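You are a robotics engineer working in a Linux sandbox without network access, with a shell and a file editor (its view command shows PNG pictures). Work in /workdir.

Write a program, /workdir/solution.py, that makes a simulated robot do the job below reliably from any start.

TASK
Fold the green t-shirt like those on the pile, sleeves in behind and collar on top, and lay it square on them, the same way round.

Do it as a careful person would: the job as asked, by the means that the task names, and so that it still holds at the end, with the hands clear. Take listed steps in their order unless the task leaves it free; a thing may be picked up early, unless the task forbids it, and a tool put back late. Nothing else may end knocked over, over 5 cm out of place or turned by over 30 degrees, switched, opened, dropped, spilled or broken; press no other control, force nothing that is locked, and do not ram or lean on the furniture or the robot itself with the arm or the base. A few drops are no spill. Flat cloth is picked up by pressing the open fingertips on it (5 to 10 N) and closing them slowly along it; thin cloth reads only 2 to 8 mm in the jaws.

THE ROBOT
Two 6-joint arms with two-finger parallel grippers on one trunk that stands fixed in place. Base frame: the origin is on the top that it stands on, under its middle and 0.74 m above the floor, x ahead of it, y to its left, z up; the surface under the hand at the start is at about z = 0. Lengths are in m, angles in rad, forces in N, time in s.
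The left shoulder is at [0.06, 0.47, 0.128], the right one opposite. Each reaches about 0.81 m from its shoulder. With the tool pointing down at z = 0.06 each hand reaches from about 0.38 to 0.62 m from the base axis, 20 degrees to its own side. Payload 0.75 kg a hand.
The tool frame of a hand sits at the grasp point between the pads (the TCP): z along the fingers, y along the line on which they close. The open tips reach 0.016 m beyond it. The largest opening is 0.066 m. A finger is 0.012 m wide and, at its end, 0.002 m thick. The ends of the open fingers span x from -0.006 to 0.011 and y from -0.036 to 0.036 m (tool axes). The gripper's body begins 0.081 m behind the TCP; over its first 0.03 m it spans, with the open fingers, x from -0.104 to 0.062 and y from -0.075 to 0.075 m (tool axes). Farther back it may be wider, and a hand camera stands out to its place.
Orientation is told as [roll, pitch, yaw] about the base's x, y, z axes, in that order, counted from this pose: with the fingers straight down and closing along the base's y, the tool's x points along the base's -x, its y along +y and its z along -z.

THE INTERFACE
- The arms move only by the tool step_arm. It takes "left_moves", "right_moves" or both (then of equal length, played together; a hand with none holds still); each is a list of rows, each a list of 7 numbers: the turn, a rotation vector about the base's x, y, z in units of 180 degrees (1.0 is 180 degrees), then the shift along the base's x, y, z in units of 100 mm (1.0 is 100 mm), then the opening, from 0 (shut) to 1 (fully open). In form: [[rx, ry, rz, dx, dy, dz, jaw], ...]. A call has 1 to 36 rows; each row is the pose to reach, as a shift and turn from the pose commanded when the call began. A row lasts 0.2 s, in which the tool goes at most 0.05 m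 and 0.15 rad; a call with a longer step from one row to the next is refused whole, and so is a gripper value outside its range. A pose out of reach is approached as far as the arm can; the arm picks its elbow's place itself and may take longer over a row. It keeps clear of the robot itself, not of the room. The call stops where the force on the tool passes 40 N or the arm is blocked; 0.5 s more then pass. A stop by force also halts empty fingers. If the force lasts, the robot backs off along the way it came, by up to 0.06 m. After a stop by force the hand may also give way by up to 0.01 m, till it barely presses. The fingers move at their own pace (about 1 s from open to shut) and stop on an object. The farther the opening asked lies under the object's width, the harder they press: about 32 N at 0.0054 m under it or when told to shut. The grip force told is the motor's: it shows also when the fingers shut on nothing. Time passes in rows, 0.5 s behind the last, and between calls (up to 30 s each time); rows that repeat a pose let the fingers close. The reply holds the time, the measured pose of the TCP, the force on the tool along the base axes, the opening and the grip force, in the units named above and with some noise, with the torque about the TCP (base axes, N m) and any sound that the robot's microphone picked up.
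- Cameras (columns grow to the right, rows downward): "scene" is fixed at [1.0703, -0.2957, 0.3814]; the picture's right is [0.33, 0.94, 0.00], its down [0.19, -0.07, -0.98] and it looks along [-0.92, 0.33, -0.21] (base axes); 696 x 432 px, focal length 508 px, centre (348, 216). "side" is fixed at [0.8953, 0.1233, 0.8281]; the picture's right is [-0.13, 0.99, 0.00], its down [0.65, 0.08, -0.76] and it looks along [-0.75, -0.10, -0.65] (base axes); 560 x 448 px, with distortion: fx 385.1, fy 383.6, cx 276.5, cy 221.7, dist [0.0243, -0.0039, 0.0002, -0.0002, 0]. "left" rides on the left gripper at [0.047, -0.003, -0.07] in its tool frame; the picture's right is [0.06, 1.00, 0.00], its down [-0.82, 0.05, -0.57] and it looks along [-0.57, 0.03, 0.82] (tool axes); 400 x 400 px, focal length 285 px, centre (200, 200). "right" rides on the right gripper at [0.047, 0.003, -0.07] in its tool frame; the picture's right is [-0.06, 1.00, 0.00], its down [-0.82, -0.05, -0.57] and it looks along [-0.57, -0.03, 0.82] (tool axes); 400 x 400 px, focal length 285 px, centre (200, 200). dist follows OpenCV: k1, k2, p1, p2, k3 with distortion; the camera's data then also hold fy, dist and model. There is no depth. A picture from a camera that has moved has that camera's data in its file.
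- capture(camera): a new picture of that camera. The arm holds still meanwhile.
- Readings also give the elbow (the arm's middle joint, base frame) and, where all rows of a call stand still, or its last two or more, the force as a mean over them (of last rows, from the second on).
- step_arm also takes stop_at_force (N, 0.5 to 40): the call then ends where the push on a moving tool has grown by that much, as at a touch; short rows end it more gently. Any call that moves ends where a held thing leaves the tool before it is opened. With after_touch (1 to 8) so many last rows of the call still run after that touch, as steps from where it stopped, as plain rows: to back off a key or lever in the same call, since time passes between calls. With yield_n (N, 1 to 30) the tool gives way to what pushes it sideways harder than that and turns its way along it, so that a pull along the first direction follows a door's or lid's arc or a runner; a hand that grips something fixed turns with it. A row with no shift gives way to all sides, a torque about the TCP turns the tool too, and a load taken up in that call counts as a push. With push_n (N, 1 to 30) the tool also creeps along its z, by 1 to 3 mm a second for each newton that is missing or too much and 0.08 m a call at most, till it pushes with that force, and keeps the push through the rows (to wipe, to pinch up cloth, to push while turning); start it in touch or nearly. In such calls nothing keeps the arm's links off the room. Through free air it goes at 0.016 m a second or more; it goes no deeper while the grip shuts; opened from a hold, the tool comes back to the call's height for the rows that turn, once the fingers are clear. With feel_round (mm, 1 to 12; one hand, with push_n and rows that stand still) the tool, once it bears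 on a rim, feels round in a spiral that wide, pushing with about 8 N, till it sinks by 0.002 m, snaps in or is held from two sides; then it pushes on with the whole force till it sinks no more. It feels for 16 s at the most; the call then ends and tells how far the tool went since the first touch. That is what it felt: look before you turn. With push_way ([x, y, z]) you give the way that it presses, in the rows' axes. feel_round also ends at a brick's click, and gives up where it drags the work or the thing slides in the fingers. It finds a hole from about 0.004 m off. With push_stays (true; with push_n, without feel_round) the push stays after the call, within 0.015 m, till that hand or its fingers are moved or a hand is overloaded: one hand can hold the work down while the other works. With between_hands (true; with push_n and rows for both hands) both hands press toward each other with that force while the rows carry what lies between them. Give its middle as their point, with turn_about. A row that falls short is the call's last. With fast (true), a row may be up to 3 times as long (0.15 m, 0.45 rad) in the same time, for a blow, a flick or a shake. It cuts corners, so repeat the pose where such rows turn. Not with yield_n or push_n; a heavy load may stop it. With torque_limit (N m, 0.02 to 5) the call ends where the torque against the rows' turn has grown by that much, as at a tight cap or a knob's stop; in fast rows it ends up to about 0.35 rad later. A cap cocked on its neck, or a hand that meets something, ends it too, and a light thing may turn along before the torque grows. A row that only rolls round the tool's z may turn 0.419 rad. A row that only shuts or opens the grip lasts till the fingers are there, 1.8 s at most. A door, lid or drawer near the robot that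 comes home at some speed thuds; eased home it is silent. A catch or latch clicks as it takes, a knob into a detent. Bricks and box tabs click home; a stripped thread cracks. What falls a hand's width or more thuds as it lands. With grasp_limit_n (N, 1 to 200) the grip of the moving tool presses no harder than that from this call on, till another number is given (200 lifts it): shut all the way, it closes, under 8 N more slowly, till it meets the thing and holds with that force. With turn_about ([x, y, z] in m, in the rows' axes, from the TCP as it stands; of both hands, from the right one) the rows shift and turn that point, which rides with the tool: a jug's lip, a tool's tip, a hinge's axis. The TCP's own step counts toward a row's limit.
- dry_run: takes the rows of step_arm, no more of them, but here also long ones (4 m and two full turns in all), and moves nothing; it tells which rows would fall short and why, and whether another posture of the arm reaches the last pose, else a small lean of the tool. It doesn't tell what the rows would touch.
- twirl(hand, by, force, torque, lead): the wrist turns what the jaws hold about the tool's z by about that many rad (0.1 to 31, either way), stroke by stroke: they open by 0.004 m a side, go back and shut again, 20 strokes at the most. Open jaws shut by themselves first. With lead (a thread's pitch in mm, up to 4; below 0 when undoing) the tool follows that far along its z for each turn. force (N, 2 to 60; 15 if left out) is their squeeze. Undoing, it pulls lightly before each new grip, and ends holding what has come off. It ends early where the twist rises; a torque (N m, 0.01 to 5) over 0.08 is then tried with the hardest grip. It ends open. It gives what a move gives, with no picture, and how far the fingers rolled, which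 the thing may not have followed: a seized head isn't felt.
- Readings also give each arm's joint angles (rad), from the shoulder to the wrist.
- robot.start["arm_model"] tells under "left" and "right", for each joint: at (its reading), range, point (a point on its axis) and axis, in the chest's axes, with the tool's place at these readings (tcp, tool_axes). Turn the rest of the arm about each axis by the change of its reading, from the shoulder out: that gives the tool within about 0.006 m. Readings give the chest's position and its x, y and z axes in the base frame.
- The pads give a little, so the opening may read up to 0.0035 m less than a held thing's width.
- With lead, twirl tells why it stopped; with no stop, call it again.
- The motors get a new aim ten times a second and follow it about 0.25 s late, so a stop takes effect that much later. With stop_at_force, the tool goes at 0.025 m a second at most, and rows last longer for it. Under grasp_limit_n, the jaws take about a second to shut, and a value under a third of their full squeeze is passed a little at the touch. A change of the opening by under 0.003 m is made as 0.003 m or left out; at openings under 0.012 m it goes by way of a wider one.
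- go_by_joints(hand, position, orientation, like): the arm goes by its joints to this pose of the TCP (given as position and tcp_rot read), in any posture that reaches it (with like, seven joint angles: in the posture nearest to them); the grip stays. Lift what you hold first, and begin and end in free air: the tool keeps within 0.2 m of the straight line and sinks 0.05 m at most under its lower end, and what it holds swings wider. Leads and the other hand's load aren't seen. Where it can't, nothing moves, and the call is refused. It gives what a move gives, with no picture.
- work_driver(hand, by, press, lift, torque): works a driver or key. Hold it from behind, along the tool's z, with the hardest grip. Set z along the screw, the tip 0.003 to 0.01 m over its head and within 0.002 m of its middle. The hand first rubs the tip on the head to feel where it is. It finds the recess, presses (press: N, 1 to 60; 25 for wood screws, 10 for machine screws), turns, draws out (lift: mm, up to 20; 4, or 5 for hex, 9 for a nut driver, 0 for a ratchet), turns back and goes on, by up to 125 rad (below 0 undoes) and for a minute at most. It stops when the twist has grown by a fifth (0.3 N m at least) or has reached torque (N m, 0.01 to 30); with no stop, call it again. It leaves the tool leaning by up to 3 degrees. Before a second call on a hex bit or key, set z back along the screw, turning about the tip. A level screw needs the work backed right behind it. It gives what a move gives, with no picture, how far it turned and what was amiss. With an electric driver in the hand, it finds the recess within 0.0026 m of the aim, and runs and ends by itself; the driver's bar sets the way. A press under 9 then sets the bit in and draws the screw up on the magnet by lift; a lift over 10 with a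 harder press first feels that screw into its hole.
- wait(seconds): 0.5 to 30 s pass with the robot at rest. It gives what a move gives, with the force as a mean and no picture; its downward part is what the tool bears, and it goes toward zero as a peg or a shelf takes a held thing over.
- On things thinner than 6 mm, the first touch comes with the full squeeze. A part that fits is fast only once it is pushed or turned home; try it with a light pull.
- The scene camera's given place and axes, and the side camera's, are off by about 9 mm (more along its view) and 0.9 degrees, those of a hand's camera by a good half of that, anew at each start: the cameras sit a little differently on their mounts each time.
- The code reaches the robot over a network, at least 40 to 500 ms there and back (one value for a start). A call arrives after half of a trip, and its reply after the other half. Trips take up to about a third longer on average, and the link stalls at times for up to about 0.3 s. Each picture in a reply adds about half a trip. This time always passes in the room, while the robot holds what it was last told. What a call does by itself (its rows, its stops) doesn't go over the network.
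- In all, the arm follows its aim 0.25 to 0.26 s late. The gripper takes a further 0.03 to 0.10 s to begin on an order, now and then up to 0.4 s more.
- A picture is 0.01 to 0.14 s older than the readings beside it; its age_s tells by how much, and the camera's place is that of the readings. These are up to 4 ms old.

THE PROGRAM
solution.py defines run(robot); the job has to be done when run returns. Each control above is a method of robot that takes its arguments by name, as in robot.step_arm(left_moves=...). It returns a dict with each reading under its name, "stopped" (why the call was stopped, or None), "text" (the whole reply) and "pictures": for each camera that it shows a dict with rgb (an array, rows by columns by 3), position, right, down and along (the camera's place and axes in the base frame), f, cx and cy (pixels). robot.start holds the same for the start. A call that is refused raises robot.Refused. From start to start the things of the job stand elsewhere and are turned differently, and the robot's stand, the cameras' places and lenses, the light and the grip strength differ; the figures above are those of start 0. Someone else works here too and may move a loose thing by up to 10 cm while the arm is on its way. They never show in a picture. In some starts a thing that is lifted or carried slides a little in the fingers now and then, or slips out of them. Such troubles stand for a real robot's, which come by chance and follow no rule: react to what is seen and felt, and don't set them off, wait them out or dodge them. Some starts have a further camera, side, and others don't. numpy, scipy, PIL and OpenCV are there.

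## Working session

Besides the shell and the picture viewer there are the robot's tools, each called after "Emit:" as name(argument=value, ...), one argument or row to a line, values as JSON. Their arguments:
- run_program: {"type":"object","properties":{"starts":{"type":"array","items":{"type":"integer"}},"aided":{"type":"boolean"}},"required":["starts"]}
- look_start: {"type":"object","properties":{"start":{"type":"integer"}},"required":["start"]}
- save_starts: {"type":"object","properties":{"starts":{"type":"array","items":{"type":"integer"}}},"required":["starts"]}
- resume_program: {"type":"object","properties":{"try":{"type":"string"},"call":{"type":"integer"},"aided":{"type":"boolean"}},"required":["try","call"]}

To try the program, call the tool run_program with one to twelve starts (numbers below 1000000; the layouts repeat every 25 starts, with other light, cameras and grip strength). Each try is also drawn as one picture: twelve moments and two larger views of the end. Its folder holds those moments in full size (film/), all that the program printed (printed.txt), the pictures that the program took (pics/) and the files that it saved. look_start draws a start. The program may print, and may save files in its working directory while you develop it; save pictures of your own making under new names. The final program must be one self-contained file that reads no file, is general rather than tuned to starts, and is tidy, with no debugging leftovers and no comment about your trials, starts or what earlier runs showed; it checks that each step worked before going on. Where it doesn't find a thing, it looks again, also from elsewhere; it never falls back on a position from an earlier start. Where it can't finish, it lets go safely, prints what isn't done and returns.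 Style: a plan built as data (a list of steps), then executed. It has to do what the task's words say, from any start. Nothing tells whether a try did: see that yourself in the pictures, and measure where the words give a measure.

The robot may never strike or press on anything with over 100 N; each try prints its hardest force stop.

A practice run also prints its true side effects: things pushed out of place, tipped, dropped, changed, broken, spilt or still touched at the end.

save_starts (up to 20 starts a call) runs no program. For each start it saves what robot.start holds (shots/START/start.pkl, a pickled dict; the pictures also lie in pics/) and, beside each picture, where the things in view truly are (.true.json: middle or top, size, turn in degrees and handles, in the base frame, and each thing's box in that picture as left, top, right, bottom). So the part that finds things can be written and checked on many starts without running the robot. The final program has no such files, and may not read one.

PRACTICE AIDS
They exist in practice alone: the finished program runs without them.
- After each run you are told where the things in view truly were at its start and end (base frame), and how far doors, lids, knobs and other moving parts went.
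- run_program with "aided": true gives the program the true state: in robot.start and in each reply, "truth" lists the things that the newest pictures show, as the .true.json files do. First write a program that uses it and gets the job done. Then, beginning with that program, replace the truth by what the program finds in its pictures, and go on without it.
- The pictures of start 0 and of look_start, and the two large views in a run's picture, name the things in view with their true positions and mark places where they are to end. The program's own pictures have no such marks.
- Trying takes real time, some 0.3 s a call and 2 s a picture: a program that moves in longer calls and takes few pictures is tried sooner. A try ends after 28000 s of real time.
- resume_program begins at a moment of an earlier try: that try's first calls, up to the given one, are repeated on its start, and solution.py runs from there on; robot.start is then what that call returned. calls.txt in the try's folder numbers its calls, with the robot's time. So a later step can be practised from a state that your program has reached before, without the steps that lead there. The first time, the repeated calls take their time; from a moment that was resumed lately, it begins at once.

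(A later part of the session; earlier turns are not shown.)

```bash
cd /workdir; ls; ls src dev; wc -l src/*.py dev/*.py; cat src/a_kin.py src/b_cam.py
```

```text
dev
mont.py
pics
runs
shots
solution.py
src
start0
tmp
dev:
base.py
cal1.py
cal2.py
cal3.py
common.py
e1.py
e2.py
e3.py
e4.py
e5.py
e6.py
e7.py
err.py
harness.py
kin.py
lib.py
mk.sh
mont.py
pics.py
r1.py
r2.py
r3.py
r4.py
res.py
sheet.py
surv.py
surv2.py
t1.py
t10.py
t11.py
t2.py
t3.py
t4.py
t5.py
t6.py
t7.py
t8.py
t9.py

src:
a_kin.py
b_cam.py
c_rig.py
d_setup.py
e_see.py
f_hands.py
g_pile.py
  184 src/a_kin.py
  135 src/b_cam.py
  100 src/c_rig.py
   32 src/d_setup.py
  107 src/e_see.py
   80 src/f_hands.py
   90 src/g_pile.py
   57 dev/base.py
   27 dev/cal1.py
   47 dev/cal2.py
   56 dev/cal3.py
  152 dev/common.py
   20 dev/e1.py
   17 dev/e2.py
    8 dev/e3.py
   46 dev/e4.py
   69 dev/e5.py
   14 dev/e6.py
   30 dev/e7.py
    1 dev/err.py
   38 dev/harness.py
   20 dev/kin.py
   29 dev/lib.py
   14 dev/mont.py
    9 dev/pics.py
   31 dev/r1.py
   33 dev/r2.py
   34 dev/r3.py
   40 dev/r4.py
    4 dev/res.py
    9 dev/sheet.py
   19 dev/surv.py
   15 dev/surv2.py
   12 dev/t1.py
    9 dev/t10.py
   13 dev/t11.py
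   18 dev/t2.py
    9 dev/t3.py
   14 dev/t4.py
    9 dev/t5.py
    7 dev/t6.py
   10 dev/t7.py
   10 dev/t8.py
    6 dev/t9.py
 1684 total
import itertools
import math

import cv2
import numpy as np
from scipy import ndimage
from scipy.optimize import least_squares
from scipy.spatial.transform import Rotation

# ---------------------------------------------------------------- kinematics

HANDS = ("left", "right")
SIDE = {"left": 1.0, "right": -1.0}
SHOULDER = {h: np.array([0.06, 0.47 * SIDE[h], 0.128]) for h in HANDS}
JOINT_SIGNS = {"left": np.array([-1, 1, 1, -1, 1, -1]), "right": np.ones(6)}
UPPER_ARM, ELBOW_SET, FOREARM, WRIST_TO_TCP = 0.3059, 0.1974, 0.3, 0.2
JOINT_LOW = np.array([-3.0, -1.75, 0.2, -2.9, 0.25, -2.97])
JOINT_HIGH = np.array([3.0, 1.19, 2.9, 2.9, 2.15, 2.97])
FINGERS_DOWN = np.diag([-1.0, 1.0, -1.0])
CAMERA_IN_TOOL, CAMERA_TILT = np.array([0.047, 0.0, -0.07]), 0.609
TIP, MAX_GAP, STRETCHED = 0.016, 0.066, 0.596


class Trouble(Exception):
    """A step did not work out."""


def turn(vector):
    return Rotation.from_rotvec(vector).as_matrix()


def turn_of(matrix):
    return Rotation.from_matrix(matrix).as_rotvec()


def rot_y(a):
    c, s = math.cos(a), math.sin(a)
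    return np.array([[c, 0, s], [0, 1, 0], [-s, 0, c]])


def rot_z(a):
    c, s = math.cos(a), math.sin(a)
    return np.array([[c, -s, 0], [s, c, 0], [0, 0, 1]])


def wrap(a):
    return (a + math.pi) % (2 * math.pi) - math.pi


def norm(v):
    return float(np.linalg.norm(v))


def unit(v):
    return np.asarray(v, float) / max(norm(v), 1e-9)


def heading(v):
    return math.atan2(v[1], v[0])


def towards(a):
    return np.array([math.cos(a), math.sin(a)])


def left_of(v):
    return np.array([-v[1], v[0]])


def at(xy, z):
    return np.array([xy[0], xy[1], z])


def forward(hand, q):
    """Tool position and axes at these joint angles."""
    waist = rot_z(q[0])
    forearm = waist @ rot_y(q[1] + q[2])
    axes = forearm @ rot_z(q[3]) @ rot_y(q[4]) @ rot_z(q[5])
    elbow = SHOULDER[hand] + UPPER_ARM * (waist @ rot_y(q[1] + ELBOW_SET))[:, 2]
    return elbow + FOREARM * forearm[:, 2] + WRIST_TO_TCP * axes[:, 2], axes


def inverse(hand, position, axes):
    """Joint angles for a tool pose; the arm is taken as stretched where the pose is too far."""
    w = position - WRIST_TO_TCP * axes[:, 2] - SHOULDER[hand]
    d = np.clip(norm(w), 0.05, UPPER_ARM + FOREARM - 1e-6)
    lean = math.atan2(norm(w[:2]), w[2])
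    upper = lean - math.acos((UPPER_ARM ** 2 + d * d - FOREARM ** 2) / (2 * UPPER_ARM * d))
    fore = lean + math.acos((FOREARM ** 2 + d * d - UPPER_ARM ** 2) / (2 * FOREARM * d))
    m = (rot_z(heading(w)) @ rot_y(fore)).T @ axes
    return np.array([heading(w), upper - ELBOW_SET, fore - upper + ELBOW_SET, math.atan2(m[1, 2], m[0, 2]),
                     math.acos(np.clip(m[2, 2], -1, 1)), math.atan2(m[2, 1], -m[2, 0])])


def within_limits(q):
    return bool(np.all(q > JOINT_LOW) and np.all(q < JOINT_HIGH)) and q[2] > 0.55


def outward(hand, position):
    return heading(position[:2] - SHOULDER[hand][:2])


# A pose is one vector: the TCP's place, the lean of the fingers (the way that they point off
# the plumb line, in rad), the yaw (at 0 the jaws close along y) and the opening in m.
Z, LEAN, YAW, GAP = 2, slice(3, 5), 5, 6


def axes_of(pose):
    return turn([pose[4], -pose[3], 0.0]) @ rot_z(pose[YAW]) @ FINGERS_DOWN


def pose_of(hand, position, axes, gap):
    lean = unit(axes[:2, 2]) * math.acos(np.clip(-axes[2, 2], -1, 1))
    yaw = heading((turn([-lean[1], lean[0], 0.0]) @ axes @ FINGERS_DOWN)[:, 0])
    out = outward(hand, position)
    return np.r_[position, lean, out + wrap(yaw - out), gap]


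def changed(pose, xy=None, z=None, gap=None):
    pose = pose.copy()
    for index, value in ((slice(0, 2), xy), (Z, z), (GAP, gap)):
        if value is not None:
            pose[index] = value
    return pose


def reachable(hand, pose):
    return within_limits(inverse(hand, pose[:3], axes_of(pose)))


def fitted(hand, pose):
    """The pose, with the fingers leaning away from the shoulder as much more as it takes to get there;
    where no lean is enough, it is drawn in toward the shoulder. The yaw is kept within the wrist's range."""
    pose = pose.copy()
    leans = pose[LEAN] + np.arange(0.0, 1.7, 0.01)[:, None] * towards(outward(hand, pose))
    angles = np.linalg.norm(leans, axis=1, keepdims=True)
    fingers = np.hstack([leans * np.sinc(angles / math.pi), -np.cos(angles)])
    for _ in range(60):
        wrists = pose[:3] - WRIST_TO_TCP * fingers - SHOULDER[hand]
        far, level = np.linalg.norm(wrists, axis=1), np.linalg.norm(wrists[:, :2], axis=1)
        fore = np.arctan2(level, wrists[:, 2]) + np.arccos(
            np.clip((FOREARM ** 2 + far ** 2 - UPPER_ARM ** 2) / (2 * FOREARM * far), -1, 1))
        bend = np.arccos(np.clip(np.sin(fore) * (wrists[:, :2] * fingers[:, :2]).sum(1) / level
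                                 + np.cos(fore) * fingers[:, 2], -1, 1))
        good = (far < STRETCHED) & (bend < JOINT_HIGH[4])
        if good.any():
            pose[LEAN] = leans[good.argmax()]
            break
        pose[:3] -= 0.005 * unit(pose[:3] - SHOULDER[hand])
    plain = np.r_[pose[:YAW], outward(hand, pose), 0.0]
    middle = plain[YAW] + inverse(hand, pose[:3], axes_of(plain))[5]
    pose[YAW] = np.clip(pose[YAW], middle - JOINT_HIGH[5], middle + JOINT_HIGH[5])
    return pose


def fingertips(tip, lean, yaw, gap=0.0):
    """The pose that has the middle between the fingertips at `tip`."""
    pose = np.r_[tip, lean, yaw, gap]
    pose[:3] -= TIP * axes_of(pose)[:, 2]
    return pose


def nearest_yaw(yaw, near):
    """The jaws look the same after half a turn."""
    return yaw + math.pi * round((near - yaw) / math.pi)


def looking(hand, camera, target, roll, tilt=CAMERA_TILT):
    """A pose that aims the hand's camera from there at the target, with the wrist near that roll; or None.
    A larger tilt puts the target lower in the picture, where the fingers are farther apart."""
    along = unit(at(target, 0.0) - camera)
    s, c = math.sin(tilt), math.cos(tilt)
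    options = []
    for angle in np.radians(np.arange(0, 360, 6)):
        down = at(towards(angle), 0.0)
        down = unit(down - along * (along @ down))
        z, x = c * along - s * down, -s * along - c * down
        axes = np.column_stack([x, np.cross(z, x), z])
        position = camera - axes @ CAMERA_IN_TOOL
        q = inverse(hand, position, axes)
        pose = pose_of(hand, position, axes, MAX_GAP)
        if within_limits(q) and abs(q[3]) < 1.4 and (pose[YAW] - outward(hand, position)) * q[5] < 1.0:
            options.append((abs(q[5] - roll), pose))
    return min(options, key=lambda option: option[0])[1] if options else None


# ------------------------------------------------- hand cameras, calibration

# How far an arm may be off: six joint zeros, then the camera mount's turn and shift.
ERROR_SCALE = np.array([0.02, 0.008, 0.008, 0.06, 0.025, 0.05, 0.008, 0.008, 0.008, 0.004, 0.004, 0.004])
# What the open fingers hide in a hand camera's picture, as shares of its size.
FINGER_OUTLINES = ([(0, 0.4), (0.27, 0.325), (0.3, 0.42), (0.13, 1), (0, 1)],
                   [(1, 0.4), (0.7, 0.32), (0.68, 0.42), (0.87, 1), (1, 1)])


class View:
    """A hand camera's picture and where it was taken from."""

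    def __init__(self, hand, picture, joints):
        self.hand, self.joints, self.rgb = hand, joints, np.asarray(picture["rgb"])
        self.focal, self.centre = picture["f"], np.array([picture["cx"], picture["cy"]]) - 0.5
        tool, tool_axes = forward(hand, joints)
        self.mount = tool_axes.T @ (np.asarray(picture["position"]) - tool)
        self.mount_axes = tool_axes.T @ np.column_stack([picture[k] for k in ("right", "down", "along")])
        self.clear = np.full(self.rgb.shape[:2], 255, np.uint8)
        for outline in FINGER_OUTLINES:
            cv2.fillPoly(self.clear, [np.int32(np.array(outline) * self.clear.shape[::-1])], 0)
        self.correct(np.zeros(12))

    def correct(self, error):
        tool, tool_axes = forward(self.hand, self.joints + error[:6])
        self.position = tool + tool_axes @ (self.mount + error[9:])
        self.axes = tool_axes @ turn(error[6:9]) @ self.mount_axes
        return self

    def project(self, points):
        local = (points - self.position) @ self.axes
        depth = local[..., 2:]
        return np.where(depth > 0.02, self.centre + self.focal * local[..., :2] / np.maximum(depth, 0.02), -99.0)

    def rays(self, pixels):
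        """Directions of these pixels in the camera's own axes."""
        d = np.column_stack([(pixels - self.centre) / self.focal, np.ones(len(pixels))])
        return d / np.linalg.norm(d, axis=1, keepdims=True)


class Grid:
    """A raster on a level plane, seen from above: x grows to the right, y with the row."""

    def __init__(self, low, high, cell):
        self.low, self.cell = np.array(low, float), cell
        self.xy = np.stack(np.meshgrid(np.arange(low[0], high[0], cell), np.arange(low[1], high[1], cell)), -1)
        self.shape = self.xy.shape[:2]

    def points(self, z):
        return np.dstack([self.xy, np.full(self.shape, z)])

    def metres(self, pixels):
        return self.low + np.asarray(pixels, float) * self.cell

    def pixels(self, xy):
        return (np.asarray(xy) - self.low) / self.cell

    def warp(self, view, z):
        """The picture laid on the plane at height z, and where it shows anything of it."""
        uv = view.project(self.points(z)).astype(np.float32)
        return (cv2.remap(view.rgb, uv, None, cv2.INTER_LINEAR, borderMode=cv2.BORDER_REPLICATE),
                cv2.remap(view.clear, uv, None, cv2.INTER_NEAREST) > 0)


def landmarks(view, grid, z=0.03):
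    """Upright SIFT features of the picture as seen from above: places, rays and descriptors."""
    rgb, seen = grid.warp(view, z)
    seen &= np.linalg.norm(grid.points(z) - view.position, axis=-1) < 0.85
    grey = np.uint8(255 * (cv2.cvtColor(rgb, cv2.COLOR_RGB2GRAY) / 255) ** 0.7)
    grey = cv2.GaussianBlur(grey, (0, 0), 1.0)
    sift = cv2.SIFT_create(nfeatures=900, contrastThreshold=0.018)
    found = sift.detect(grey, cv2.erode(np.uint8(seen), np.ones((9, 9), np.uint8)))
    found = list({(round(k.pt[0]), round(k.pt[1])): k for k in found if k.size > 3.5}.values())
    if len(found) < 6:
        return None
    for k in found:
        k.angle = 0
    found, described = sift.compute(grey, found)
    xy = grid.metres([k.pt for k in found])
    rays = view.rays(view.project(np.column_stack([xy, np.full(len(xy), z)])))
    return xy, rays, np.sqrt(described / (described.sum(1, keepdims=True) + 1e-6))


def pair_up(first, second):
    """Rays to the features that two pictures share."""
    (xy1, rays1, words1), (xy2, rays2, words2) = first, second
    cost = np.sqrt(np.maximum(0, 2 - 2 * words1 @ words2.T))
    cost[np.linalg.norm(xy1[:, None] - xy2[None], axis=-1) > 0.17] = 2
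    best, own = cost.argmin(1), np.arange(len(xy1))
    two = np.partition(cost, 1, axis=1)
    good = (two[:, 0] < 0.75 * two[:, 1]) & (two[:, 0] < 0.42) & (cost.argmin(0)[best] == own)
    a, b = own[good], best[good]
    if len(a) >= 6:
        affine, agree = cv2.estimateAffine2D(xy1[a] * 1000, xy2[b] * 1000, ransacReprojThreshold=9)
        if affine is not None and agree.sum() >= 6:
            return np.hstack([rays1[a], rays2[b]])[agree[:, 0] > 0]
    return np.zeros((0, 6))


def calibrate(views):
    """Each arm's errors, from making the rays to shared features meet; also how many rays do meet per arm."""
    grid = Grid((-0.15, -0.72), (0.8, 0.72), 0.0014)
    marks = [landmarks(view, grid) for view in views]
    pairs = [(i, j, *rays) for i, j in itertools.combinations(range(len(views)), 2)
             if marks[i] and marks[j] for rays in pair_up(marks[i], marks[j])]
    if len(pairs) < 30:
        return {hand: np.zeros(12) for hand in HANDS}, 0
    pairs = np.array(pairs)
    first, second = pairs[:, 0].astype(int), pairs[:, 1].astype(int)

    def errors(x):
        return dict(zip(HANDS, x.reshape(2, 12) * ERROR_SCALE))

    def misses(x):
        error = errors(x)
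        axes = np.array([view.correct(error[view.hand]).axes for view in views])
        places = np.array([view.position for view in views])
        a = np.einsum("nij,nj->ni", axes[first], pairs[:, 2:5])
        b = np.einsum("nij,nj->ni", axes[second], pairs[:, 5:8])
        base = places[second] - places[first]
        scale = np.sqrt((np.cross(base, a) ** 2).sum(1) + (np.cross(base, b) ** 2).sum(1)) + 1e-6
        return (base * np.cross(a, b)).sum(1) / scale * views[0].focal

    def softened(x, pixels):
        miss = misses(x)
        return np.r_[np.sign(miss) * pixels * np.sqrt(np.log1p((miss / pixels) ** 2)), 2.0 * x]

    x = np.zeros(24)
    for pixels in (8.0, 3.0, 1.0):
        x = least_squares(softened, x, args=(pixels,), diff_step=None, ftol=1e-4, max_nfev=30).x
    met = np.abs(misses(x)) < 1.5
    hands = np.array([view.hand for view in views])
    return errors(x), min(int((met & ((hands[first] == h) | (hands[second] == h))).sum()) for h in HANDS)
```

```bash
cd /workdir; cat src/c_rig.py src/d_setup.py
```

```text
# -------------------------------------------------------------------- motion

class Rig:
    """Both arms, driven in true (calibrated) poses."""

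    def __init__(self, robot):
        self.robot, self.reading = robot, robot.start
        self.error = {hand: np.zeros(12) for hand in HANDS}
        self.aim = {}
        for hand in HANDS:
            gap = self.gap(hand)
            self.aim[hand] = pose_of(hand, *self.read(hand), gap if gap > 0.015 else 0.0)

    def read(self, hand):
        """The tool's place and axes as the motors tell them."""
        return (np.array(self.reading[hand + "_position"], float),
                Rotation.from_euler("xyz", self.reading[hand + "_tcp_rot"]).as_matrix() @ FINGERS_DOWN)

    def joints(self, hand):
        return np.delete(np.array(self.reading[hand + "_joint angles"], float), 2) * JOINT_SIGNS[hand]

    def gap(self, hand):
        return self.reading[hand + "_finger_gap"]

    def shifted(self, hand, position, axes, sign):
        """A read pose turned into the true one (sign 1), or the other way (sign -1)."""
        q = inverse(hand, position, axes)
        (p0, r0), (p1, r1) = forward(hand, q), forward(hand, q + sign * self.error[hand][:6])
        return position + p1 - p0, r1 @ r0.T @ axes

    def order(self, hand, pose):
        return self.shifted(hand, pose[:3], axes_of(pose), -1)

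    def where(self, hand):
        """The pose that the hand has truly got to."""
        return pose_of(hand, *self.shifted(hand, *self.read(hand), 1), self.aim[hand][GAP])

    def set_error(self, error):
        orders = {hand: self.order(hand, self.aim[hand]) for hand in HANDS}
        self.error = error
        for hand in HANDS:
            self.aim[hand] = pose_of(hand, *self.shifted(hand, *orders[hand], 1), self.aim[hand][GAP])

    def play(self, rows, loaded=False, **options):
        """Run through these poses, one to a row; returns why the robot ended early, if it did."""
        for first in range(0, len(next(iter(rows.values()))), 36):
            moves = {}
            for hand, poses in rows.items():
                origin, origin_axes = self.order(hand, self.aim[hand])
                moves[hand + "_moves"] = []
                for pose in poses[first:first + 36]:
                    position, axes = self.order(hand, pose)
                    row = np.r_[turn_of(axes @ origin_axes.T) / math.pi, (position - origin) * 10,
                                np.clip(pose[GAP] / MAX_GAP, 0, 1)]
                    moves[hand + "_moves"].append(row.tolist())
            self.reading = self.robot.step_arm(**moves, **options)
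            ended = self.reading["stopped"] or next((key for key in self.reading if " hand " in key), None)
            for hand, poses in rows.items():
                self.aim[hand] = poses[first:first + 36][-1].copy()
                if ended or "push_n" in options:
                    self.aim[hand] = self.where(hand)
            if ended:
                return ended
        if not loaded:
            for hand in rows:
                self.aim[hand][:GAP] += 0.4 * np.clip(self.where(hand) - self.aim[hand], -0.03, 0.03)[:GAP]
        return None

    def rows(self, tracks, pace):
        """Cut the legs between poses into rows of at most `pace` metres that the arms can reach, both in step."""
        def count(first, second, step):
            spans = [second[hand] - first[hand] for hand in tracks]
            return max(1, math.ceil(max(max(norm(s[:3]), (norm(s[LEAN]) + abs(s[YAW])) / 3) for s in spans) / step))

        def between(first, second, number):
            return [{hand: first[hand] + (second[hand] - first[hand]) * (k + 1) / number for hand in tracks}
                    for k in range(number)]

        paces = np.broadcast_to(pace, len(next(iter(tracks.values()))))
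        rows, last = [dict(self.aim)], self.aim
        for leg, step in enumerate(paces):
            goal = {hand: tracks[hand][leg] for hand in tracks}
            ends = {hand: fitted(hand, goal[hand]) for hand in tracks}
            for row in between(last, ends, count(last, ends, step)):
                row = {hand: fitted(hand, row[hand]) for hand in tracks}
                rows += between(rows[-1], row, count(rows[-1], row, 0.14 if max(paces) > 0.046 else 0.048))
            last = ends
        return {hand: [row[hand] for row in rows[1:]] for hand in tracks}

    def move(self, tracks, pace=0.045, **options):
        """Go through each hand's poses in straight legs; pace is one length of row, or one for each leg."""
        if np.max(pace) > 0.046:
            options["fast"] = True
        return self.play(self.rows(tracks, pace), **options)

    def look(self, hand):
        picture = self.robot.capture(camera=hand)["pictures"][hand]
        return View(hand, picture, self.joints(hand)).correct(self.error[hand])


# Calibration views for the left hand (the right one mirrors them): camera, aim on the table, wrist roll.
INNER_VIEWS = [((0.30, 0.14, 0.55), (0.30, -0.05), -2.8), ((0.42, 0.15, 0.40), (0.28, 0.05), -1.9),
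               ((0.22, 0.12, 0.42), (0.22, 0.0), -1.0), ((0.24, 0.16, 0.36), (0.38, 0.0), 0.0),
               ((0.36, 0.20, 0.45), (0.36, 0.12), 1.0), ((0.28, 0.10, 0.38), (0.15, 0.02), 1.9),
               ((0.42, 0.18, 0.52), (0.36, 0.05), 2.8)]
OUTER_VIEWS = [((0.36, 0.42, 0.52), (0.36, 0.36), -2.6), ((0.45, 0.40, 0.38), (0.40, 0.45), -1.5),
               ((0.30, 0.48, 0.36), (0.42, 0.38), -0.5), ((0.30, 0.36, 0.36), (0.42, 0.42), 0.5),
               ((0.42, 0.50, 0.40), (0.34, 0.30), 1.5), ((0.40, 0.36, 0.50), (0.42, 0.42), 2.4),
               ((0.30, 0.40, 0.55), (0.25, 0.15), 2.8)]


def view_pose(hand, camera, target, roll):
    s = SIDE[hand]
    return looking(hand, np.array(camera) * [1, s, 1], np.array(target) * [1, s], roll * s)


def home(hand, gap=MAX_GAP):
    return np.array([0.33, 0.44 * SIDE[hand], 0.28, 0.0, 0.0, 0.0, gap])


def tour(rig):
    rig.move({hand: [home(hand)] for hand in HANDS}, 0.09)
    stops = list(zip(INNER_VIEWS, OUTER_VIEWS[::-1]))
    stops += [(outer, inner) for inner, outer in stops[::-1]]
    views = []
    for stop in stops:
        poses = {hand: view_pose(hand, *spot) for hand, spot in zip(HANDS, stop)}
        rig.move({hand: [poses[hand]] * 3 for hand in HANDS}, 0.09)
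        views += [rig.look(hand) for hand in HANDS]
    return views
```

```bash
cd /workdir; cat src/e_see.py src/f_hands.py src/g_pile.py
```

```text
# ---------------------------------------------------------- seeing the cloth

TABLE_GRID = Grid((-0.05, -0.72), (0.84, 0.72), 0.002)


def tones(rgb):
    """Logarithms of red over green and blue over green, and of the brightness."""
    logs = np.log(cv2.GaussianBlur(rgb.astype(np.float32), (0, 0), 0.8) + 4)
    return logs[..., 0] - logs[..., 1], logs[..., 2] - logs[..., 1], logs[..., 1]


def sort_colours(rgb):
    """Masks of the green cloth, the yellow print, the pile's orange and the bare top in a hand camera's picture."""
    red, blue, light = tones(rgb)
    warm = (red > -0.05) & (red < 0.33) & (blue < -0.08) & (blue > -0.55) & (light > 4.2)
    table = [np.median(t[warm]) if warm.sum() > 2000 else usual
             for t, usual in ((red, 0.12), (blue, -0.25), (light, 5.1))]
    red, blue, light = red - table[0], blue - table[1], light - table[2]
    green = (red < -0.27) & (blue - red * -0.55 < 0.08) & (light > -2.6)
    yellow = (blue < -0.45) & (red > -0.15) & (red < 0.3) & (light > -1.2)
    orange = ~yellow & (red > 0.19) & (blue < -0.12) & (light > -2.0)
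    return green, yellow, orange, ~green & ~yellow & ~orange & (light > -1.05)


def votes(views, grid, z):
    """For each cell of the level z, how many pictures show it green, yellow, orange and bare."""
    counts = np.zeros((4, *grid.shape))
    for view in views:
        uv = view.project(grid.points(z)).astype(np.float32)
        for count, mask in zip(counts, sort_colours(view.rgb)):
            count += cv2.remap(np.float32(mask & (view.clear > 0)), uv, None, cv2.INTER_LINEAR) > 0.5
    return counts


def patch(mask, weight):
    """The connected part of the mask that holds the most weight, without its holes."""
    mask = cv2.morphologyEx(np.uint8(mask), cv2.MORPH_CLOSE, disc(2))
    labels, count = ndimage.label(cv2.morphologyEx(mask, cv2.MORPH_OPEN, disc(1)))
    weights = np.bincount(labels.ravel(), weight.ravel(), count + 1)[1:]
    return ndimage.binary_fill_holes(labels == 1 + weights.argmax()) if count and weights.max() > 0 else labels < 0


def disc(radius):
    return cv2.getStructuringElement(cv2.MORPH_ELLIPSE, (2 * radius + 1, 2 * radius + 1))


class Footprint:
    """The shirt as it lies on the table, put together from several pictures."""

    def __init__(self, views, z=0.006, grid=TABLE_GRID):
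        self.grid, self.views = grid, views
        green, yellow, orange, bare = votes(views, grid, z)
        self.mask = patch(green + yellow > bare + orange, green > 0)
        self.print = self.mask & (yellow > green)
        self.area = self.mask.sum() * grid.cell ** 2
        if self.area > 0:
            self.centre = grid.xy[self.mask].mean(0)
            contour = max(cv2.findContours(np.uint8(self.mask), cv2.RETR_EXTERNAL, cv2.CHAIN_APPROX_NONE)[0], key=len)
            self.outline = grid.metres(contour[:, 0])

    def tip(self, score):
        """The best-scoring point of the outline, and the way from it into the cloth."""
        point = self.outline[np.argmax(score(self.outline))]
        near = self.mask & (np.linalg.norm(self.grid.xy - point, axis=-1) < 0.05)
        return point, unit(self.grid.xy[near].mean(0) - point)

    def hem(self, width=0.3, depth=0.12):
        """The end that looks most like the lower edge of a flat body: its two corners, the way out over it,
        and the share by which the cloth there differs from a rectangle."""
        points, cell = self.grid.xy[::2, ::2][self.mask[::2, ::2]], (2 * self.grid.cell) ** 2
        options = []
        for angle in np.radians(np.arange(0, 360, 2)):
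            u, v = points @ towards(angle), points @ left_of(towards(angle))
            end = np.sort(u)[-min(len(u), round(0.01 * width / cell))] + 0.01
            band = u > end - depth
            middle = np.median(v[band])
            inside = (band & (u < end) & (np.abs(v - middle) < width / 2)).sum()
            options.append((1 + (band.sum() - 2 * inside) * cell / (width * depth), angle, end, middle))
        misfit, angle, end, middle = min(options)
        out = towards(angle)
        corners = []
        for side in (1, -1):
            near = np.linalg.norm(self.outline - end * out - (middle + side * width / 2) * left_of(out), axis=1) < 0.08
            corners.append(self.outline[np.argmax(self.outline @ (out + side * left_of(out)) + near)])
        return corners, out, misfit


PILE_HEIGHT, PILE_HALF = 0.042, np.array([0.1145, 0.0945])


def find_pile(views, z=PILE_HEIGHT - 0.004, grid=TABLE_GRID):
    """The pile's middle and the heading of its collar end; None if the pictures don't show it well enough."""
    green, yellow, orange, bare = votes(views, grid, z)
    mask = patch(orange + yellow > bare + green, orange > 0)
    emblem = mask & (yellow > orange)
    if not 0.7 < mask.sum() * grid.cell ** 2 / (4 * PILE_HALF.prod()) < 1.15 or emblem.sum() < 100:
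        return None
    points = grid.xy[mask]
    rough = heading(points.mean(0) - grid.xy[emblem].mean(0))
    boxes = []
    for angle in rough + np.radians(np.arange(-35, 35, 0.5)):
        axes = np.array([towards(angle), left_of(towards(angle))])
        low, high = np.percentile(points[::3] @ axes.T, (1.5, 98.5), axis=0)
        boxes.append((np.prod(high - low), *((low + high) / 2 @ axes), angle))
    return np.array(min(boxes)[1:])


# ------------------------------------------------------------ handling cloth

SURVEY_VIEW = ((0.34, 0.18, 0.57), (0.35, 0.07), 2.9)
QUICK, BRISK, STEADY, SLOW = 0.12, 0.07, 0.04, 0.015


def other(hand):
    return HANDS[1 - HANDS.index(hand)]


def rise(rig, hands, z=0.12):
    """Take the hands that are near the table straight up, without haste."""
    low = [hand for hand in hands if rig.aim[hand][Z] < z - 0.02]
    if low:
        rig.move({hand: [changed(rig.aim[hand], z=z)] for hand in low}, STEADY)


def survey(rig, hands=HANDS):
    rise(rig, hands)
    rig.move({hand: [view_pose(hand, *SURVEY_VIEW)] * 2 for hand in hands}, QUICK)
    return Footprint([rig.look(hand) for hand in hands])


def park(rig, hand):
    if norm(rig.aim[hand][:3] - home(hand)[:3]) > 0.05:
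        rise(rig, [hand])
        rig.move({hand: [changed(rig.aim[hand], z=max(rig.aim[hand][Z], 0.25)), home(hand)]}, QUICK)


def overlook(rig, hand, xy, height=0.47):
    """A picture of this place from above, or from as nearly above it as the hand can get."""
    back = unit(SHOULDER[hand][:2] - xy)
    poses = (looking(hand, at(xy + pull * back, height), xy, 2.8 * SIDE[hand], 0.8) for pull in np.arange(0, 0.6, 0.04))
    pose = next((pose for pose in poses if pose is not None), None)
    if pose is not None:
        rise(rig, [hand], 0.17)
        rig.move({hand: [pose] * 2}, QUICK)
    return rig.look(hand)


def pinch_pose(hand, xy, closing, gap, z=0.0, yaw_near=None, least=0.0):
    """Fingertips on the level z about xy, closing as nearly that way as they can; with a cost for the compromise."""
    out = outward(hand, xy)
    wanted = heading(closing) + math.pi / 2
    near = out if yaw_near is None else yaw_near
    wanted += math.pi * round((near - wanted) / math.pi)
    options = []
    for swing in (0.0, 0.2, -0.2, 0.4, -0.4, 0.6, -0.6, 0.9, -0.9, 1.2, -1.2):
        along = towards(wanted + swing)
        along = along if along @ towards(out) > 0 else -along
        for lean in np.arange(least, 0.8, 0.05):
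            pose = np.r_[xy - TIP * math.sin(lean) * along, z + TIP * math.cos(lean), lean * along, wanted + swing, gap]
            if reachable(hand, pose) and reachable(hand, changed(pose, z=z + 0.05)):
                options.append((abs(swing) + 0.7 * lean, pose))
                break
    return min(options, key=lambda option: option[0]) if options else (math.inf, None)


def pinch(rig, poses, push=7):
    """Press the open fingertips on the cloth and close them slowly along it."""
    rig.move({h: [changed(p, z=p[Z] + 0.14), changed(p, z=p[Z] + 0.03)] for h, p in poses.items()}, (QUICK, STEADY))
    rig.move({h: [changed(p, z=p[Z] + 0.004)] for h, p in poses.items()}, SLOW, loaded=True)
    rig.play({h: [rig.aim[h]] * 4 + [changed(rig.aim[h], gap=0.0)] for h in poses}, push_n=push)
    for _ in range(2):
        if any(rig.gap(hand) > 0.02 for hand in poses):
            rig.play({h: [changed(rig.aim[h], gap=0.0)] for h in poses}, loaded=True)
    for hand in poses:
        rig.aim[hand][GAP] = 0.0
    return all(rig.gap(hand) > 0.001 for hand in poses)


def let_go(rig, hands, gap=0.04):
    rig.play({h: [changed(rig.aim[h], gap=gap)] for h in hands}, loaded=True)


def upright(position, yaw):
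    """A pose with shut fingers that point down."""
    return np.r_[position, 0.0, 0.0, yaw, 0.0]


# ---------------------------------------------------------- sliding the pile
# Only one arm reaches the pile where it stands, and it takes two to lay a folded shirt on it. So the pile is
# pushed between the arms and back again. Its place is a vector: x, y and the heading of its collar end.

PUSH_HEIGHT, PUSH_LEANS = 0.006, (0.15, 0.05, 0.3, 0.45, 0.6, 0.75, -0.05)
SLANT, SPIN_ARM, RUN_UP = 0.4, 0.115, 0.035
POLE = np.zeros(2)
FIXTURES = np.array([centre + radius * towards(a) for a in np.arange(0, 6.28, 0.2) for centre, radius in
                     ((POLE, 0.06), (SHOULDER["left"][:2], 0.1), (SHOULDER["right"][:2], 0.1))])


def axes_2d(angle):
    """Rows: the way of this heading, and the way to its left."""
    return np.array([towards(angle), left_of(towards(angle))])


def push_for(start, goal):
    """How two fingertips slide the pile along the arc from start to goal: the face's inward heading and the spot
    on it, in the pile's axes, and what the push costs; None if the pile would not follow."""
    spin, dx, dy = wrap(goal[2] - start[2]), goal[0] - start[0], goal[1] - start[1]
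    length, way = math.hypot(dx, dy), math.atan2(dy, dx) - start[2] - spin / 2
    face = round(way / (math.pi / 2)) % 4
    slant = wrap(way - face * math.pi / 2)
    depth, half = PILE_HALF[face % 2], PILE_HALF[1 - face % 2]
    offset = -(SPIN_ARM ** 2 * spin / max(length, 1e-6) + depth * math.sin(slant)) / math.cos(slant)
    if abs(slant) > SLANT or abs(spin) > length / 0.3 or abs(offset) > (0.012 if face == 2 else half - 0.055):
        return None
    inward = face * math.pi / 2
    return inward, np.array([-depth, offset]) @ axes_2d(inward), 0.3 + length * (1 + abs(slant)) + 0.3 * abs(spin)


def arc_places(start, goal, count):
    spin = wrap(goal[2] - start[2])
    chords = [share * np.sinc(share * spin / (2 * math.pi)) / np.sinc(spin / (2 * math.pi))
              * (goal[:2] - start[:2]) @ axes_2d((share - 1) * spin / 2) for share in np.linspace(0, 1, count)]
    return [np.r_[start[:2] + chord, start[2] + share * spin] for chord, share in zip(chords, np.linspace(0, 1, count))]


def push_track(start, goal, obstacles):
    """The hand and the poses for that push, with a run-up; None if it is blocked or out of reach."""
    inward, spot, _ = push_for(start, goal)
    places = arc_places(start, goal, 3 + int(norm(goal[:2] - start[:2]) / 0.05))
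    if any((np.abs((obstacles - p[:2]) @ axes_2d(p[2]).T) < PILE_HALF + 0.008).all(1).any() for p in places[1:]):
        return None
    ways = [towards(p[2] + inward) for p in places[:1] + places]
    tips = [p[:2] + spot @ axes_2d(p[2]) - 0.006 * way for p, way in zip(places[:1] + places, ways)]
    tips[0] = tips[0] - RUN_UP * ways[0]
    if np.linalg.norm(obstacles - tips[0], axis=1).min() < 0.05 or min(norm(tip - POLE) for tip in tips) < 0.16:
        return None
    for lean in PUSH_LEANS:
        for hand in sorted(HANDS, key=lambda h: norm(tips[0] - SHOULDER[h][:2])):
            yaw = nearest_yaw(heading(ways[0]), outward(hand, (tips[0] + tips[-1]) / 2))
            if lean > 0.35 and towards(yaw) @ ways[0] < 0 or max(norm(t - SHOULDER[hand][:2]) for t in tips) > 0.73:
                continue
            poses = [fingertips(at(tip, PUSH_HEIGHT), lean * way, yaw + wrap(heading(way) - heading(ways[0])), MAX_GAP)
                     for tip, way in zip(tips, ways)]
            if all(reachable(hand, pose) for pose in [changed(poses[0], z=0.07)] + poses):
                return hand, poses, ways[-1]
    return None


def first_push(start, goal, slack, obstacles):
    """The first push of the cheapest route found, of up to three pushes, to within `slack` of the goal."""
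    chance = np.random.default_rng(0)
    goal = np.r_[goal[:2], start[2] + wrap(goal[2] - start[2])]
    margin = np.array([0.07, 0.05, 0.05])
    low, high = np.minimum(start, goal) - margin, np.maximum(start, goal) + margin
    routes = []
    for stops, tries in ((0, 300), (1, 6000), (2, 25000)):
        for vias, miss in zip(chance.uniform(low, high, (tries, stops, 3)), chance.uniform(-0.7, 0.7, (tries, 3))):
            places = [start, *vias, goal + miss * slack]
            pushes = list(itertools.takewhile(bool, map(push_for, places, places[1:])))
            if len(pushes) > stops:
                routes.append((sum(push[2] for push in pushes) + 0.3 * norm(miss), places))
    for _, places in sorted(routes, key=lambda route: route[0])[:1500]:
        if all(push_track(a, b, obstacles) for a, b in zip(places, places[1:])):
            return push_track(start, places[1], obstacles), places[1]
    raise Trouble("found no way to slide the pile")


def shove(rig, hand, poses, way):
    park(rig, other(hand))
    rise(rig, [hand], 0.17)
    rig.move({hand: [changed(poses[0], z=0.19), changed(poses[0], z=0.05)]}, (QUICK, STEADY))
    rig.move({hand: poses[:1]}, SLOW)
    rig.move({hand: poses[1:]}, 0.02, loaded=True)
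    clear = changed(rig.aim[hand], xy=rig.aim[hand][:2] - RUN_UP * way)
    rig.move({hand: [clear, changed(clear, z=0.17)]}, STEADY)
```

```bash
cd /workdir; cat dev/common.py
```

```text
def tru(spy):
    t=spy.shirt()
    if t: print('   TRUTH',t['own_corners'],t['neck'],t['lies_open'],t['top_z'])
def best_pinch(xy,closing,gap,hands=HANDS,**k):
    o=[(*pinch_pose(h,xy,closing,gap,**k),h) for h in hands]
    c,p,h=min(o,key=lambda a:a[0]+0.3*norm(xy-SHOULDER[a[2]][:2])); print('pinch',h,xy,c); return h,p
def best_pair(spots,gap,**k):
    o=[]
    for order in (spots,spots[::-1]):
        r={h:pinch_pose(h,xy,d,gap,**k) for h,(xy,d) in zip(HANDS,order)}
        line=order[0][0]-order[1][0]
        o.append((sum(c for c,_ in r.values())+abs(wrap(heading(line)-math.pi/2))+(math.inf if line[1]<-0.05 or norm(line)<0.22 else 0),{h:p for h,(c,p) in r.items()}))
    c,p=min(o,key=lambda a:a[0]); print('pair',c,spots)
    return p if c<math.inf else None
def park(rig,h):
    rig.move({h:[changed(rig.aim[h],z=max(rig.aim[h][Z],0.25)),home(h)]},QUICK)
def hoist_drag(rig,h,zend):
    s=SIDE[h]; a=rig.aim[h]; yaw=a[YAW]
    S=np.array([0.19,-0.04*s]); E=np.array([0.52,0.2*s])
    top=upright(at(S,0.58),yaw); dip=upright(at(S,0.36),yaw)
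    r=rig.move({h:[changed(a,z=0.15),top,dip,top,dip,top,top,upright(at(S+0.4*(E-S),0.5),yaw),upright(at(E,zend),yaw)]},(STEADY,BRISK,QUICK,QUICK,QUICK,QUICK,STEADY,STEADY,STEADY))
    return unit(E-S)
class Pair:
    def __init__(s,rig,y0):
        s.rig=rig; s.y0=y0
        a={h:rig.where(h) for h in HANDS}
        rot=wrap(math.pi/2-heading(a['left'][:2]-a['right'][:2])); s.w=norm(a['left'][:2]-a['right'][:2])
        s.yaw={}
        for h in HANDS:
            out=outward(h,np.array([0.35,0.25*SIDE[h]]))
            s.yaw[h]=float(np.clip(a[h][YAW]+rot,out-2.1,out+2.1))
    def go(s,P,pace,lift=False,**k):
        return s.rig.move({h:([changed(s.rig.aim[h],z=max(s.rig.aim[h][Z],0.08))] if lift else [])+[upright((x,s.y0+SIDE[h]*s.w/2,z),s.yaw[h]) for x,z in P] for h in HANDS},pace,**k)
    def pull(s): return (s.rig.reading['right_force'][1]-s.rig.reading['left_force'][1])/2
    def width(s): return norm(s.rig.where('left')[:3]-s.rig.where('right')[:3])
def spread(rig,spy,y0):
    P=Pair(rig,y0); P.w=min(P.w,0.42)
    if P.go([(0.38,0.5)],(STEADY,BRISK),lift=True): return
    while P.w<0.54 and P.pull()<4.5:
        P.w+=0.025
        if P.go([(0.38,0.5)],STEADY,loaded=True): return
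        print('pull',P.w,P.pull(),P.width(),[rig.gap(h) for h in HANDS])
    P.w=P.width()-0.005
    P.go([(0.5,0.52),(0.38,0.42),(0.5,0.52),(0.38,0.42),(0.62,0.44),(0.62,0.44),(0.46,0.3),(0.32,0.16),(0.22,0.035)],(QUICK,)*4+(BRISK,)*2+(0.045,)*3,loaded=True)
def lay_by_hem(rig,spy,y0,away):
    P=Pair(rig,y0); P.w=0.275
    path=[(0.0,0.48),(0.0,0.48),(0.0,0.48),(0.2,0.34),(0.36,0.18),(0.46,0.03)]
    path=[(0.13+x if away else 0.62-x,z) for x,z in path]
    mid=(rig.aim['left'][0]+rig.aim['right'][0])/2
    if P.go([(np.clip(mid,0.25,0.45),0.47)]+path[:3],(STEADY,BRISK,0.045,0.045,0.045),lift=True): return
    print('pull',P.pull(),P.width()); spy.capture(camera='scene'); tru(spy)
    P.go(path[3:],STEADY,loaded=True)
def drop(rig):
    hs=[h for h in HANDS if rig.gap(h)<0.02]
    if hs: let_go(rig,hs)
def unfold(rig,spy,y0):
    last=None; flat=None; hemlays=0
    for rnd in range(9):
        f=survey(rig); tru(spy); corners,out,misfit=f.hem()
        length=np.ptp(f.outline@out); bee=f.print.sum()*f.grid.cell**2
        print('ROUND',rnd,'area',f.area,'misfit',misfit,'len',length,'bee',bee,'last',last)
        if misfit<0.11:
            if length>0.39 and bee<0.0005 and hemlays>0: return f
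            if hemlays>=3: return None
            ins=[unit(-out-s*left_of(out)) for s in (1,-1)]
            poses=best_pair([(c+0.016*d,d) for c,d in zip(corners,ins)],0.04)
            if poses:
                if pinch(rig,poses):
                    away=(out[0]<0)==(bee>0.0005 or hemlays==0 and FLIP); print('HEMLAY away',away)
                    lay_by_hem(rig,spy,y0,away); hemlays+=1
                drop(rig); last='hem'; continue
        if last=='spread':
            p3,d3=f.tip(lambda o:o[:,0])
            side=np.sign(f.centre[1]-p3[1]+0*y0)
            p,d=f.tip(lambda q:np.linalg.norm(q-p3,axis=1))
            poses=best_pair([(p3+0.018*d3,d3),(p+0.018*d,d)],0.045)
            if poses:
                if pinch(rig,poses): spread(rig,spy,y0)
                drop(rig); continue
        p,d=f.tip(lambda o:np.linalg.norm(o-f.centre,axis=1)-3*np.maximum(0,0.17-o[:,0]))
        h,pose=best_pinch(p+0.02*d,d,0.05)
        park(rig,other(h))
        if not pinch(rig,{h:pose}): drop(rig); continue
        for k in range(3):
            o=other(h); u=hoist_drag(rig,h,0.18); tru(spy)
            rig.move({o:[looking(o,np.array([0.33,0.1*SIDE[o],0.45]),np.array([0.34,-0.04*SIDE[o]]),0.0)]*2},QUICK)
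            f=Footprint([rig.look(o)])
            p,d=f.tip(lambda q:-q@u)
            c,pose=pinch_pose(o,p+0.018*d,d,0.045)
            if pose is not None and (k>0 or rnd>0) and norm(p-rig.aim[h][:2])>0.22:
                if pinch(rig,{o:pose}): spread(rig,spy,y0); last='spread'
                break
            let_go(rig,(h,))
            h,pose=best_pinch(p+0.018*d,d,0.045); park(rig,other(h))
            if not pinch(rig,{h:pose}): break
        drop(rig)
def arc(rig,goals,height,pace=0.03):
    tr={}
    for h,g in goals.items():
        a=rig.aim[h]; tr[h]=[]
        for t,k in ((0.12,0.45),(0.35,0.92),(0.55,1.0),(0.8,0.65),(1.0,0.0)):
            p=a+(g-a)*t; p[Z]+=k*height; p[GAP]=0; tr[h].append(p)
    return rig.move(tr,pace,loaded=True)
def frame(f):
    corners,out,misfit=f.hem(); up=-out; o=(corners[0]+corners[1])/2
    return o,up,left_of(up)
def fold(rig,spy,f):
    o,up,ac=frame(f); U=(f.outline-o)@up; V=(f.outline-o)@ac
    print('frame',o,up,'L',U.max(),'V',V.min(),V.max())
    W=0.093
    for s in (1,-1):
        h='left' if s*ac[1]>0 else 'right'; park(rig,other(h))
        vm=(s*V).max(); end=f.outline[s*V>vm-0.03].mean(0) if vm>0.19 else o+up*(U.max()-0.08)+s*ac*0.15
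        p,d=f.tip(lambda q:-np.linalg.norm(q-end,axis=1))
        c=f.hem()[0][0 if s<0 else 1]
        for xy,d,gap,zz in ((p+0.015*d,d,0.045,0.012),(c+0.02*up-0.012*s*ac,s*ac,0.04,0.008)):
            _,pose=best_pinch(xy,d,gap,(h,))
            if pose is None: print('no reach'); continue
            print(pinch(rig,{h:pose}))
            r=s*(xy-o)@ac-W
            goal=changed(rig.aim[h],xy=xy-2*r*s*ac,z=rig.aim[h][Z]+zz)
            arc(rig,{h:goal},0.7*r+0.01); let_go(rig,(h,),0.03)
            rig.move({h:[changed(rig.aim[h],z=0.12)]},BRISK)
        f2=survey(rig); tru(spy)
    U=(f2.outline-o)@up; V=(f2.outline-o)@ac; mid=(V.max()+V.min())/2; print('strip',V.min(),V.max(),U.min(),U.max())
    poses={}; tops={}
    for s in (1,-1):
        h='left' if s*ac[1]>0 else 'right'; v=mid+s*0.068
        tops[h]=U[np.abs(V-v)<0.01].max()
        poses[h]=best_pinch(o+v*ac+(tops[h]-0.016)*up,up,0.05,(h,),least=0.55)[1]
    print(pinch(rig,poses))
    goals={h:changed(rig.aim[h],xy=rig.aim[h][:2]-(tops[h]-0.035)*up,z=rig.aim[h][Z]+0.015) for h in HANDS}
    arc(rig,goals,0.17,0.04); let_go(rig,HANDS,0.035)
    f3=survey(rig); tru(spy)
    return f3
def close_look(rig,h,xy,z=0.0,dist=0.36):
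    p=looking(h,at(xy,dist+z),xy,2.9*SIDE[h])
    rise(rig,(h,),0.16); rig.move({h:[p,p]},BRISK); return rig.look(h)
def tool(h,tip,closing,lean,gap,yaw_near=None):
    """pose with the middle of the fingertips at tip"""
    lean=np.array(lean,float); a=norm(lean)
    yaw=heading(closing)+math.pi/2; near=outward(h,tip) if yaw_near is None else yaw_near
    yaw+=math.pi*round((near-yaw)/math.pi)
    return np.r_[np.array(tip)-TIP*np.r_[unit(lean)*math.sin(a),-math.cos(a)],lean,yaw,gap]
def push_pile(rig,h,centre,way,half,dist,lean=0.35):
    a=tool(h,at(centre-way*(half+0.03),0.012),left_of(way),lean*way,MAX_GAP)
    b=changed(a,xy=a[:2]+way*(dist+0.03-0.006))
    rise(rig,(h,),0.16)
    rig.move({h:[changed(a,z=0.18),changed(a,z=0.05)]},(QUICK,STEADY)); rig.move({h:[a]},SLOW)
    rig.move({h:[b]},0.02,loaded=True)
    rig.move({h:[changed(b,xy=b[:2]-0.025*way),changed(b,xy=b[:2]-0.04*way,z=0.16)]},STEADY)
def piles(spy): print('   PILE',[(t['centre'],t.get('turn')) for t in spy.truth if 'folded' in t['name']])
```

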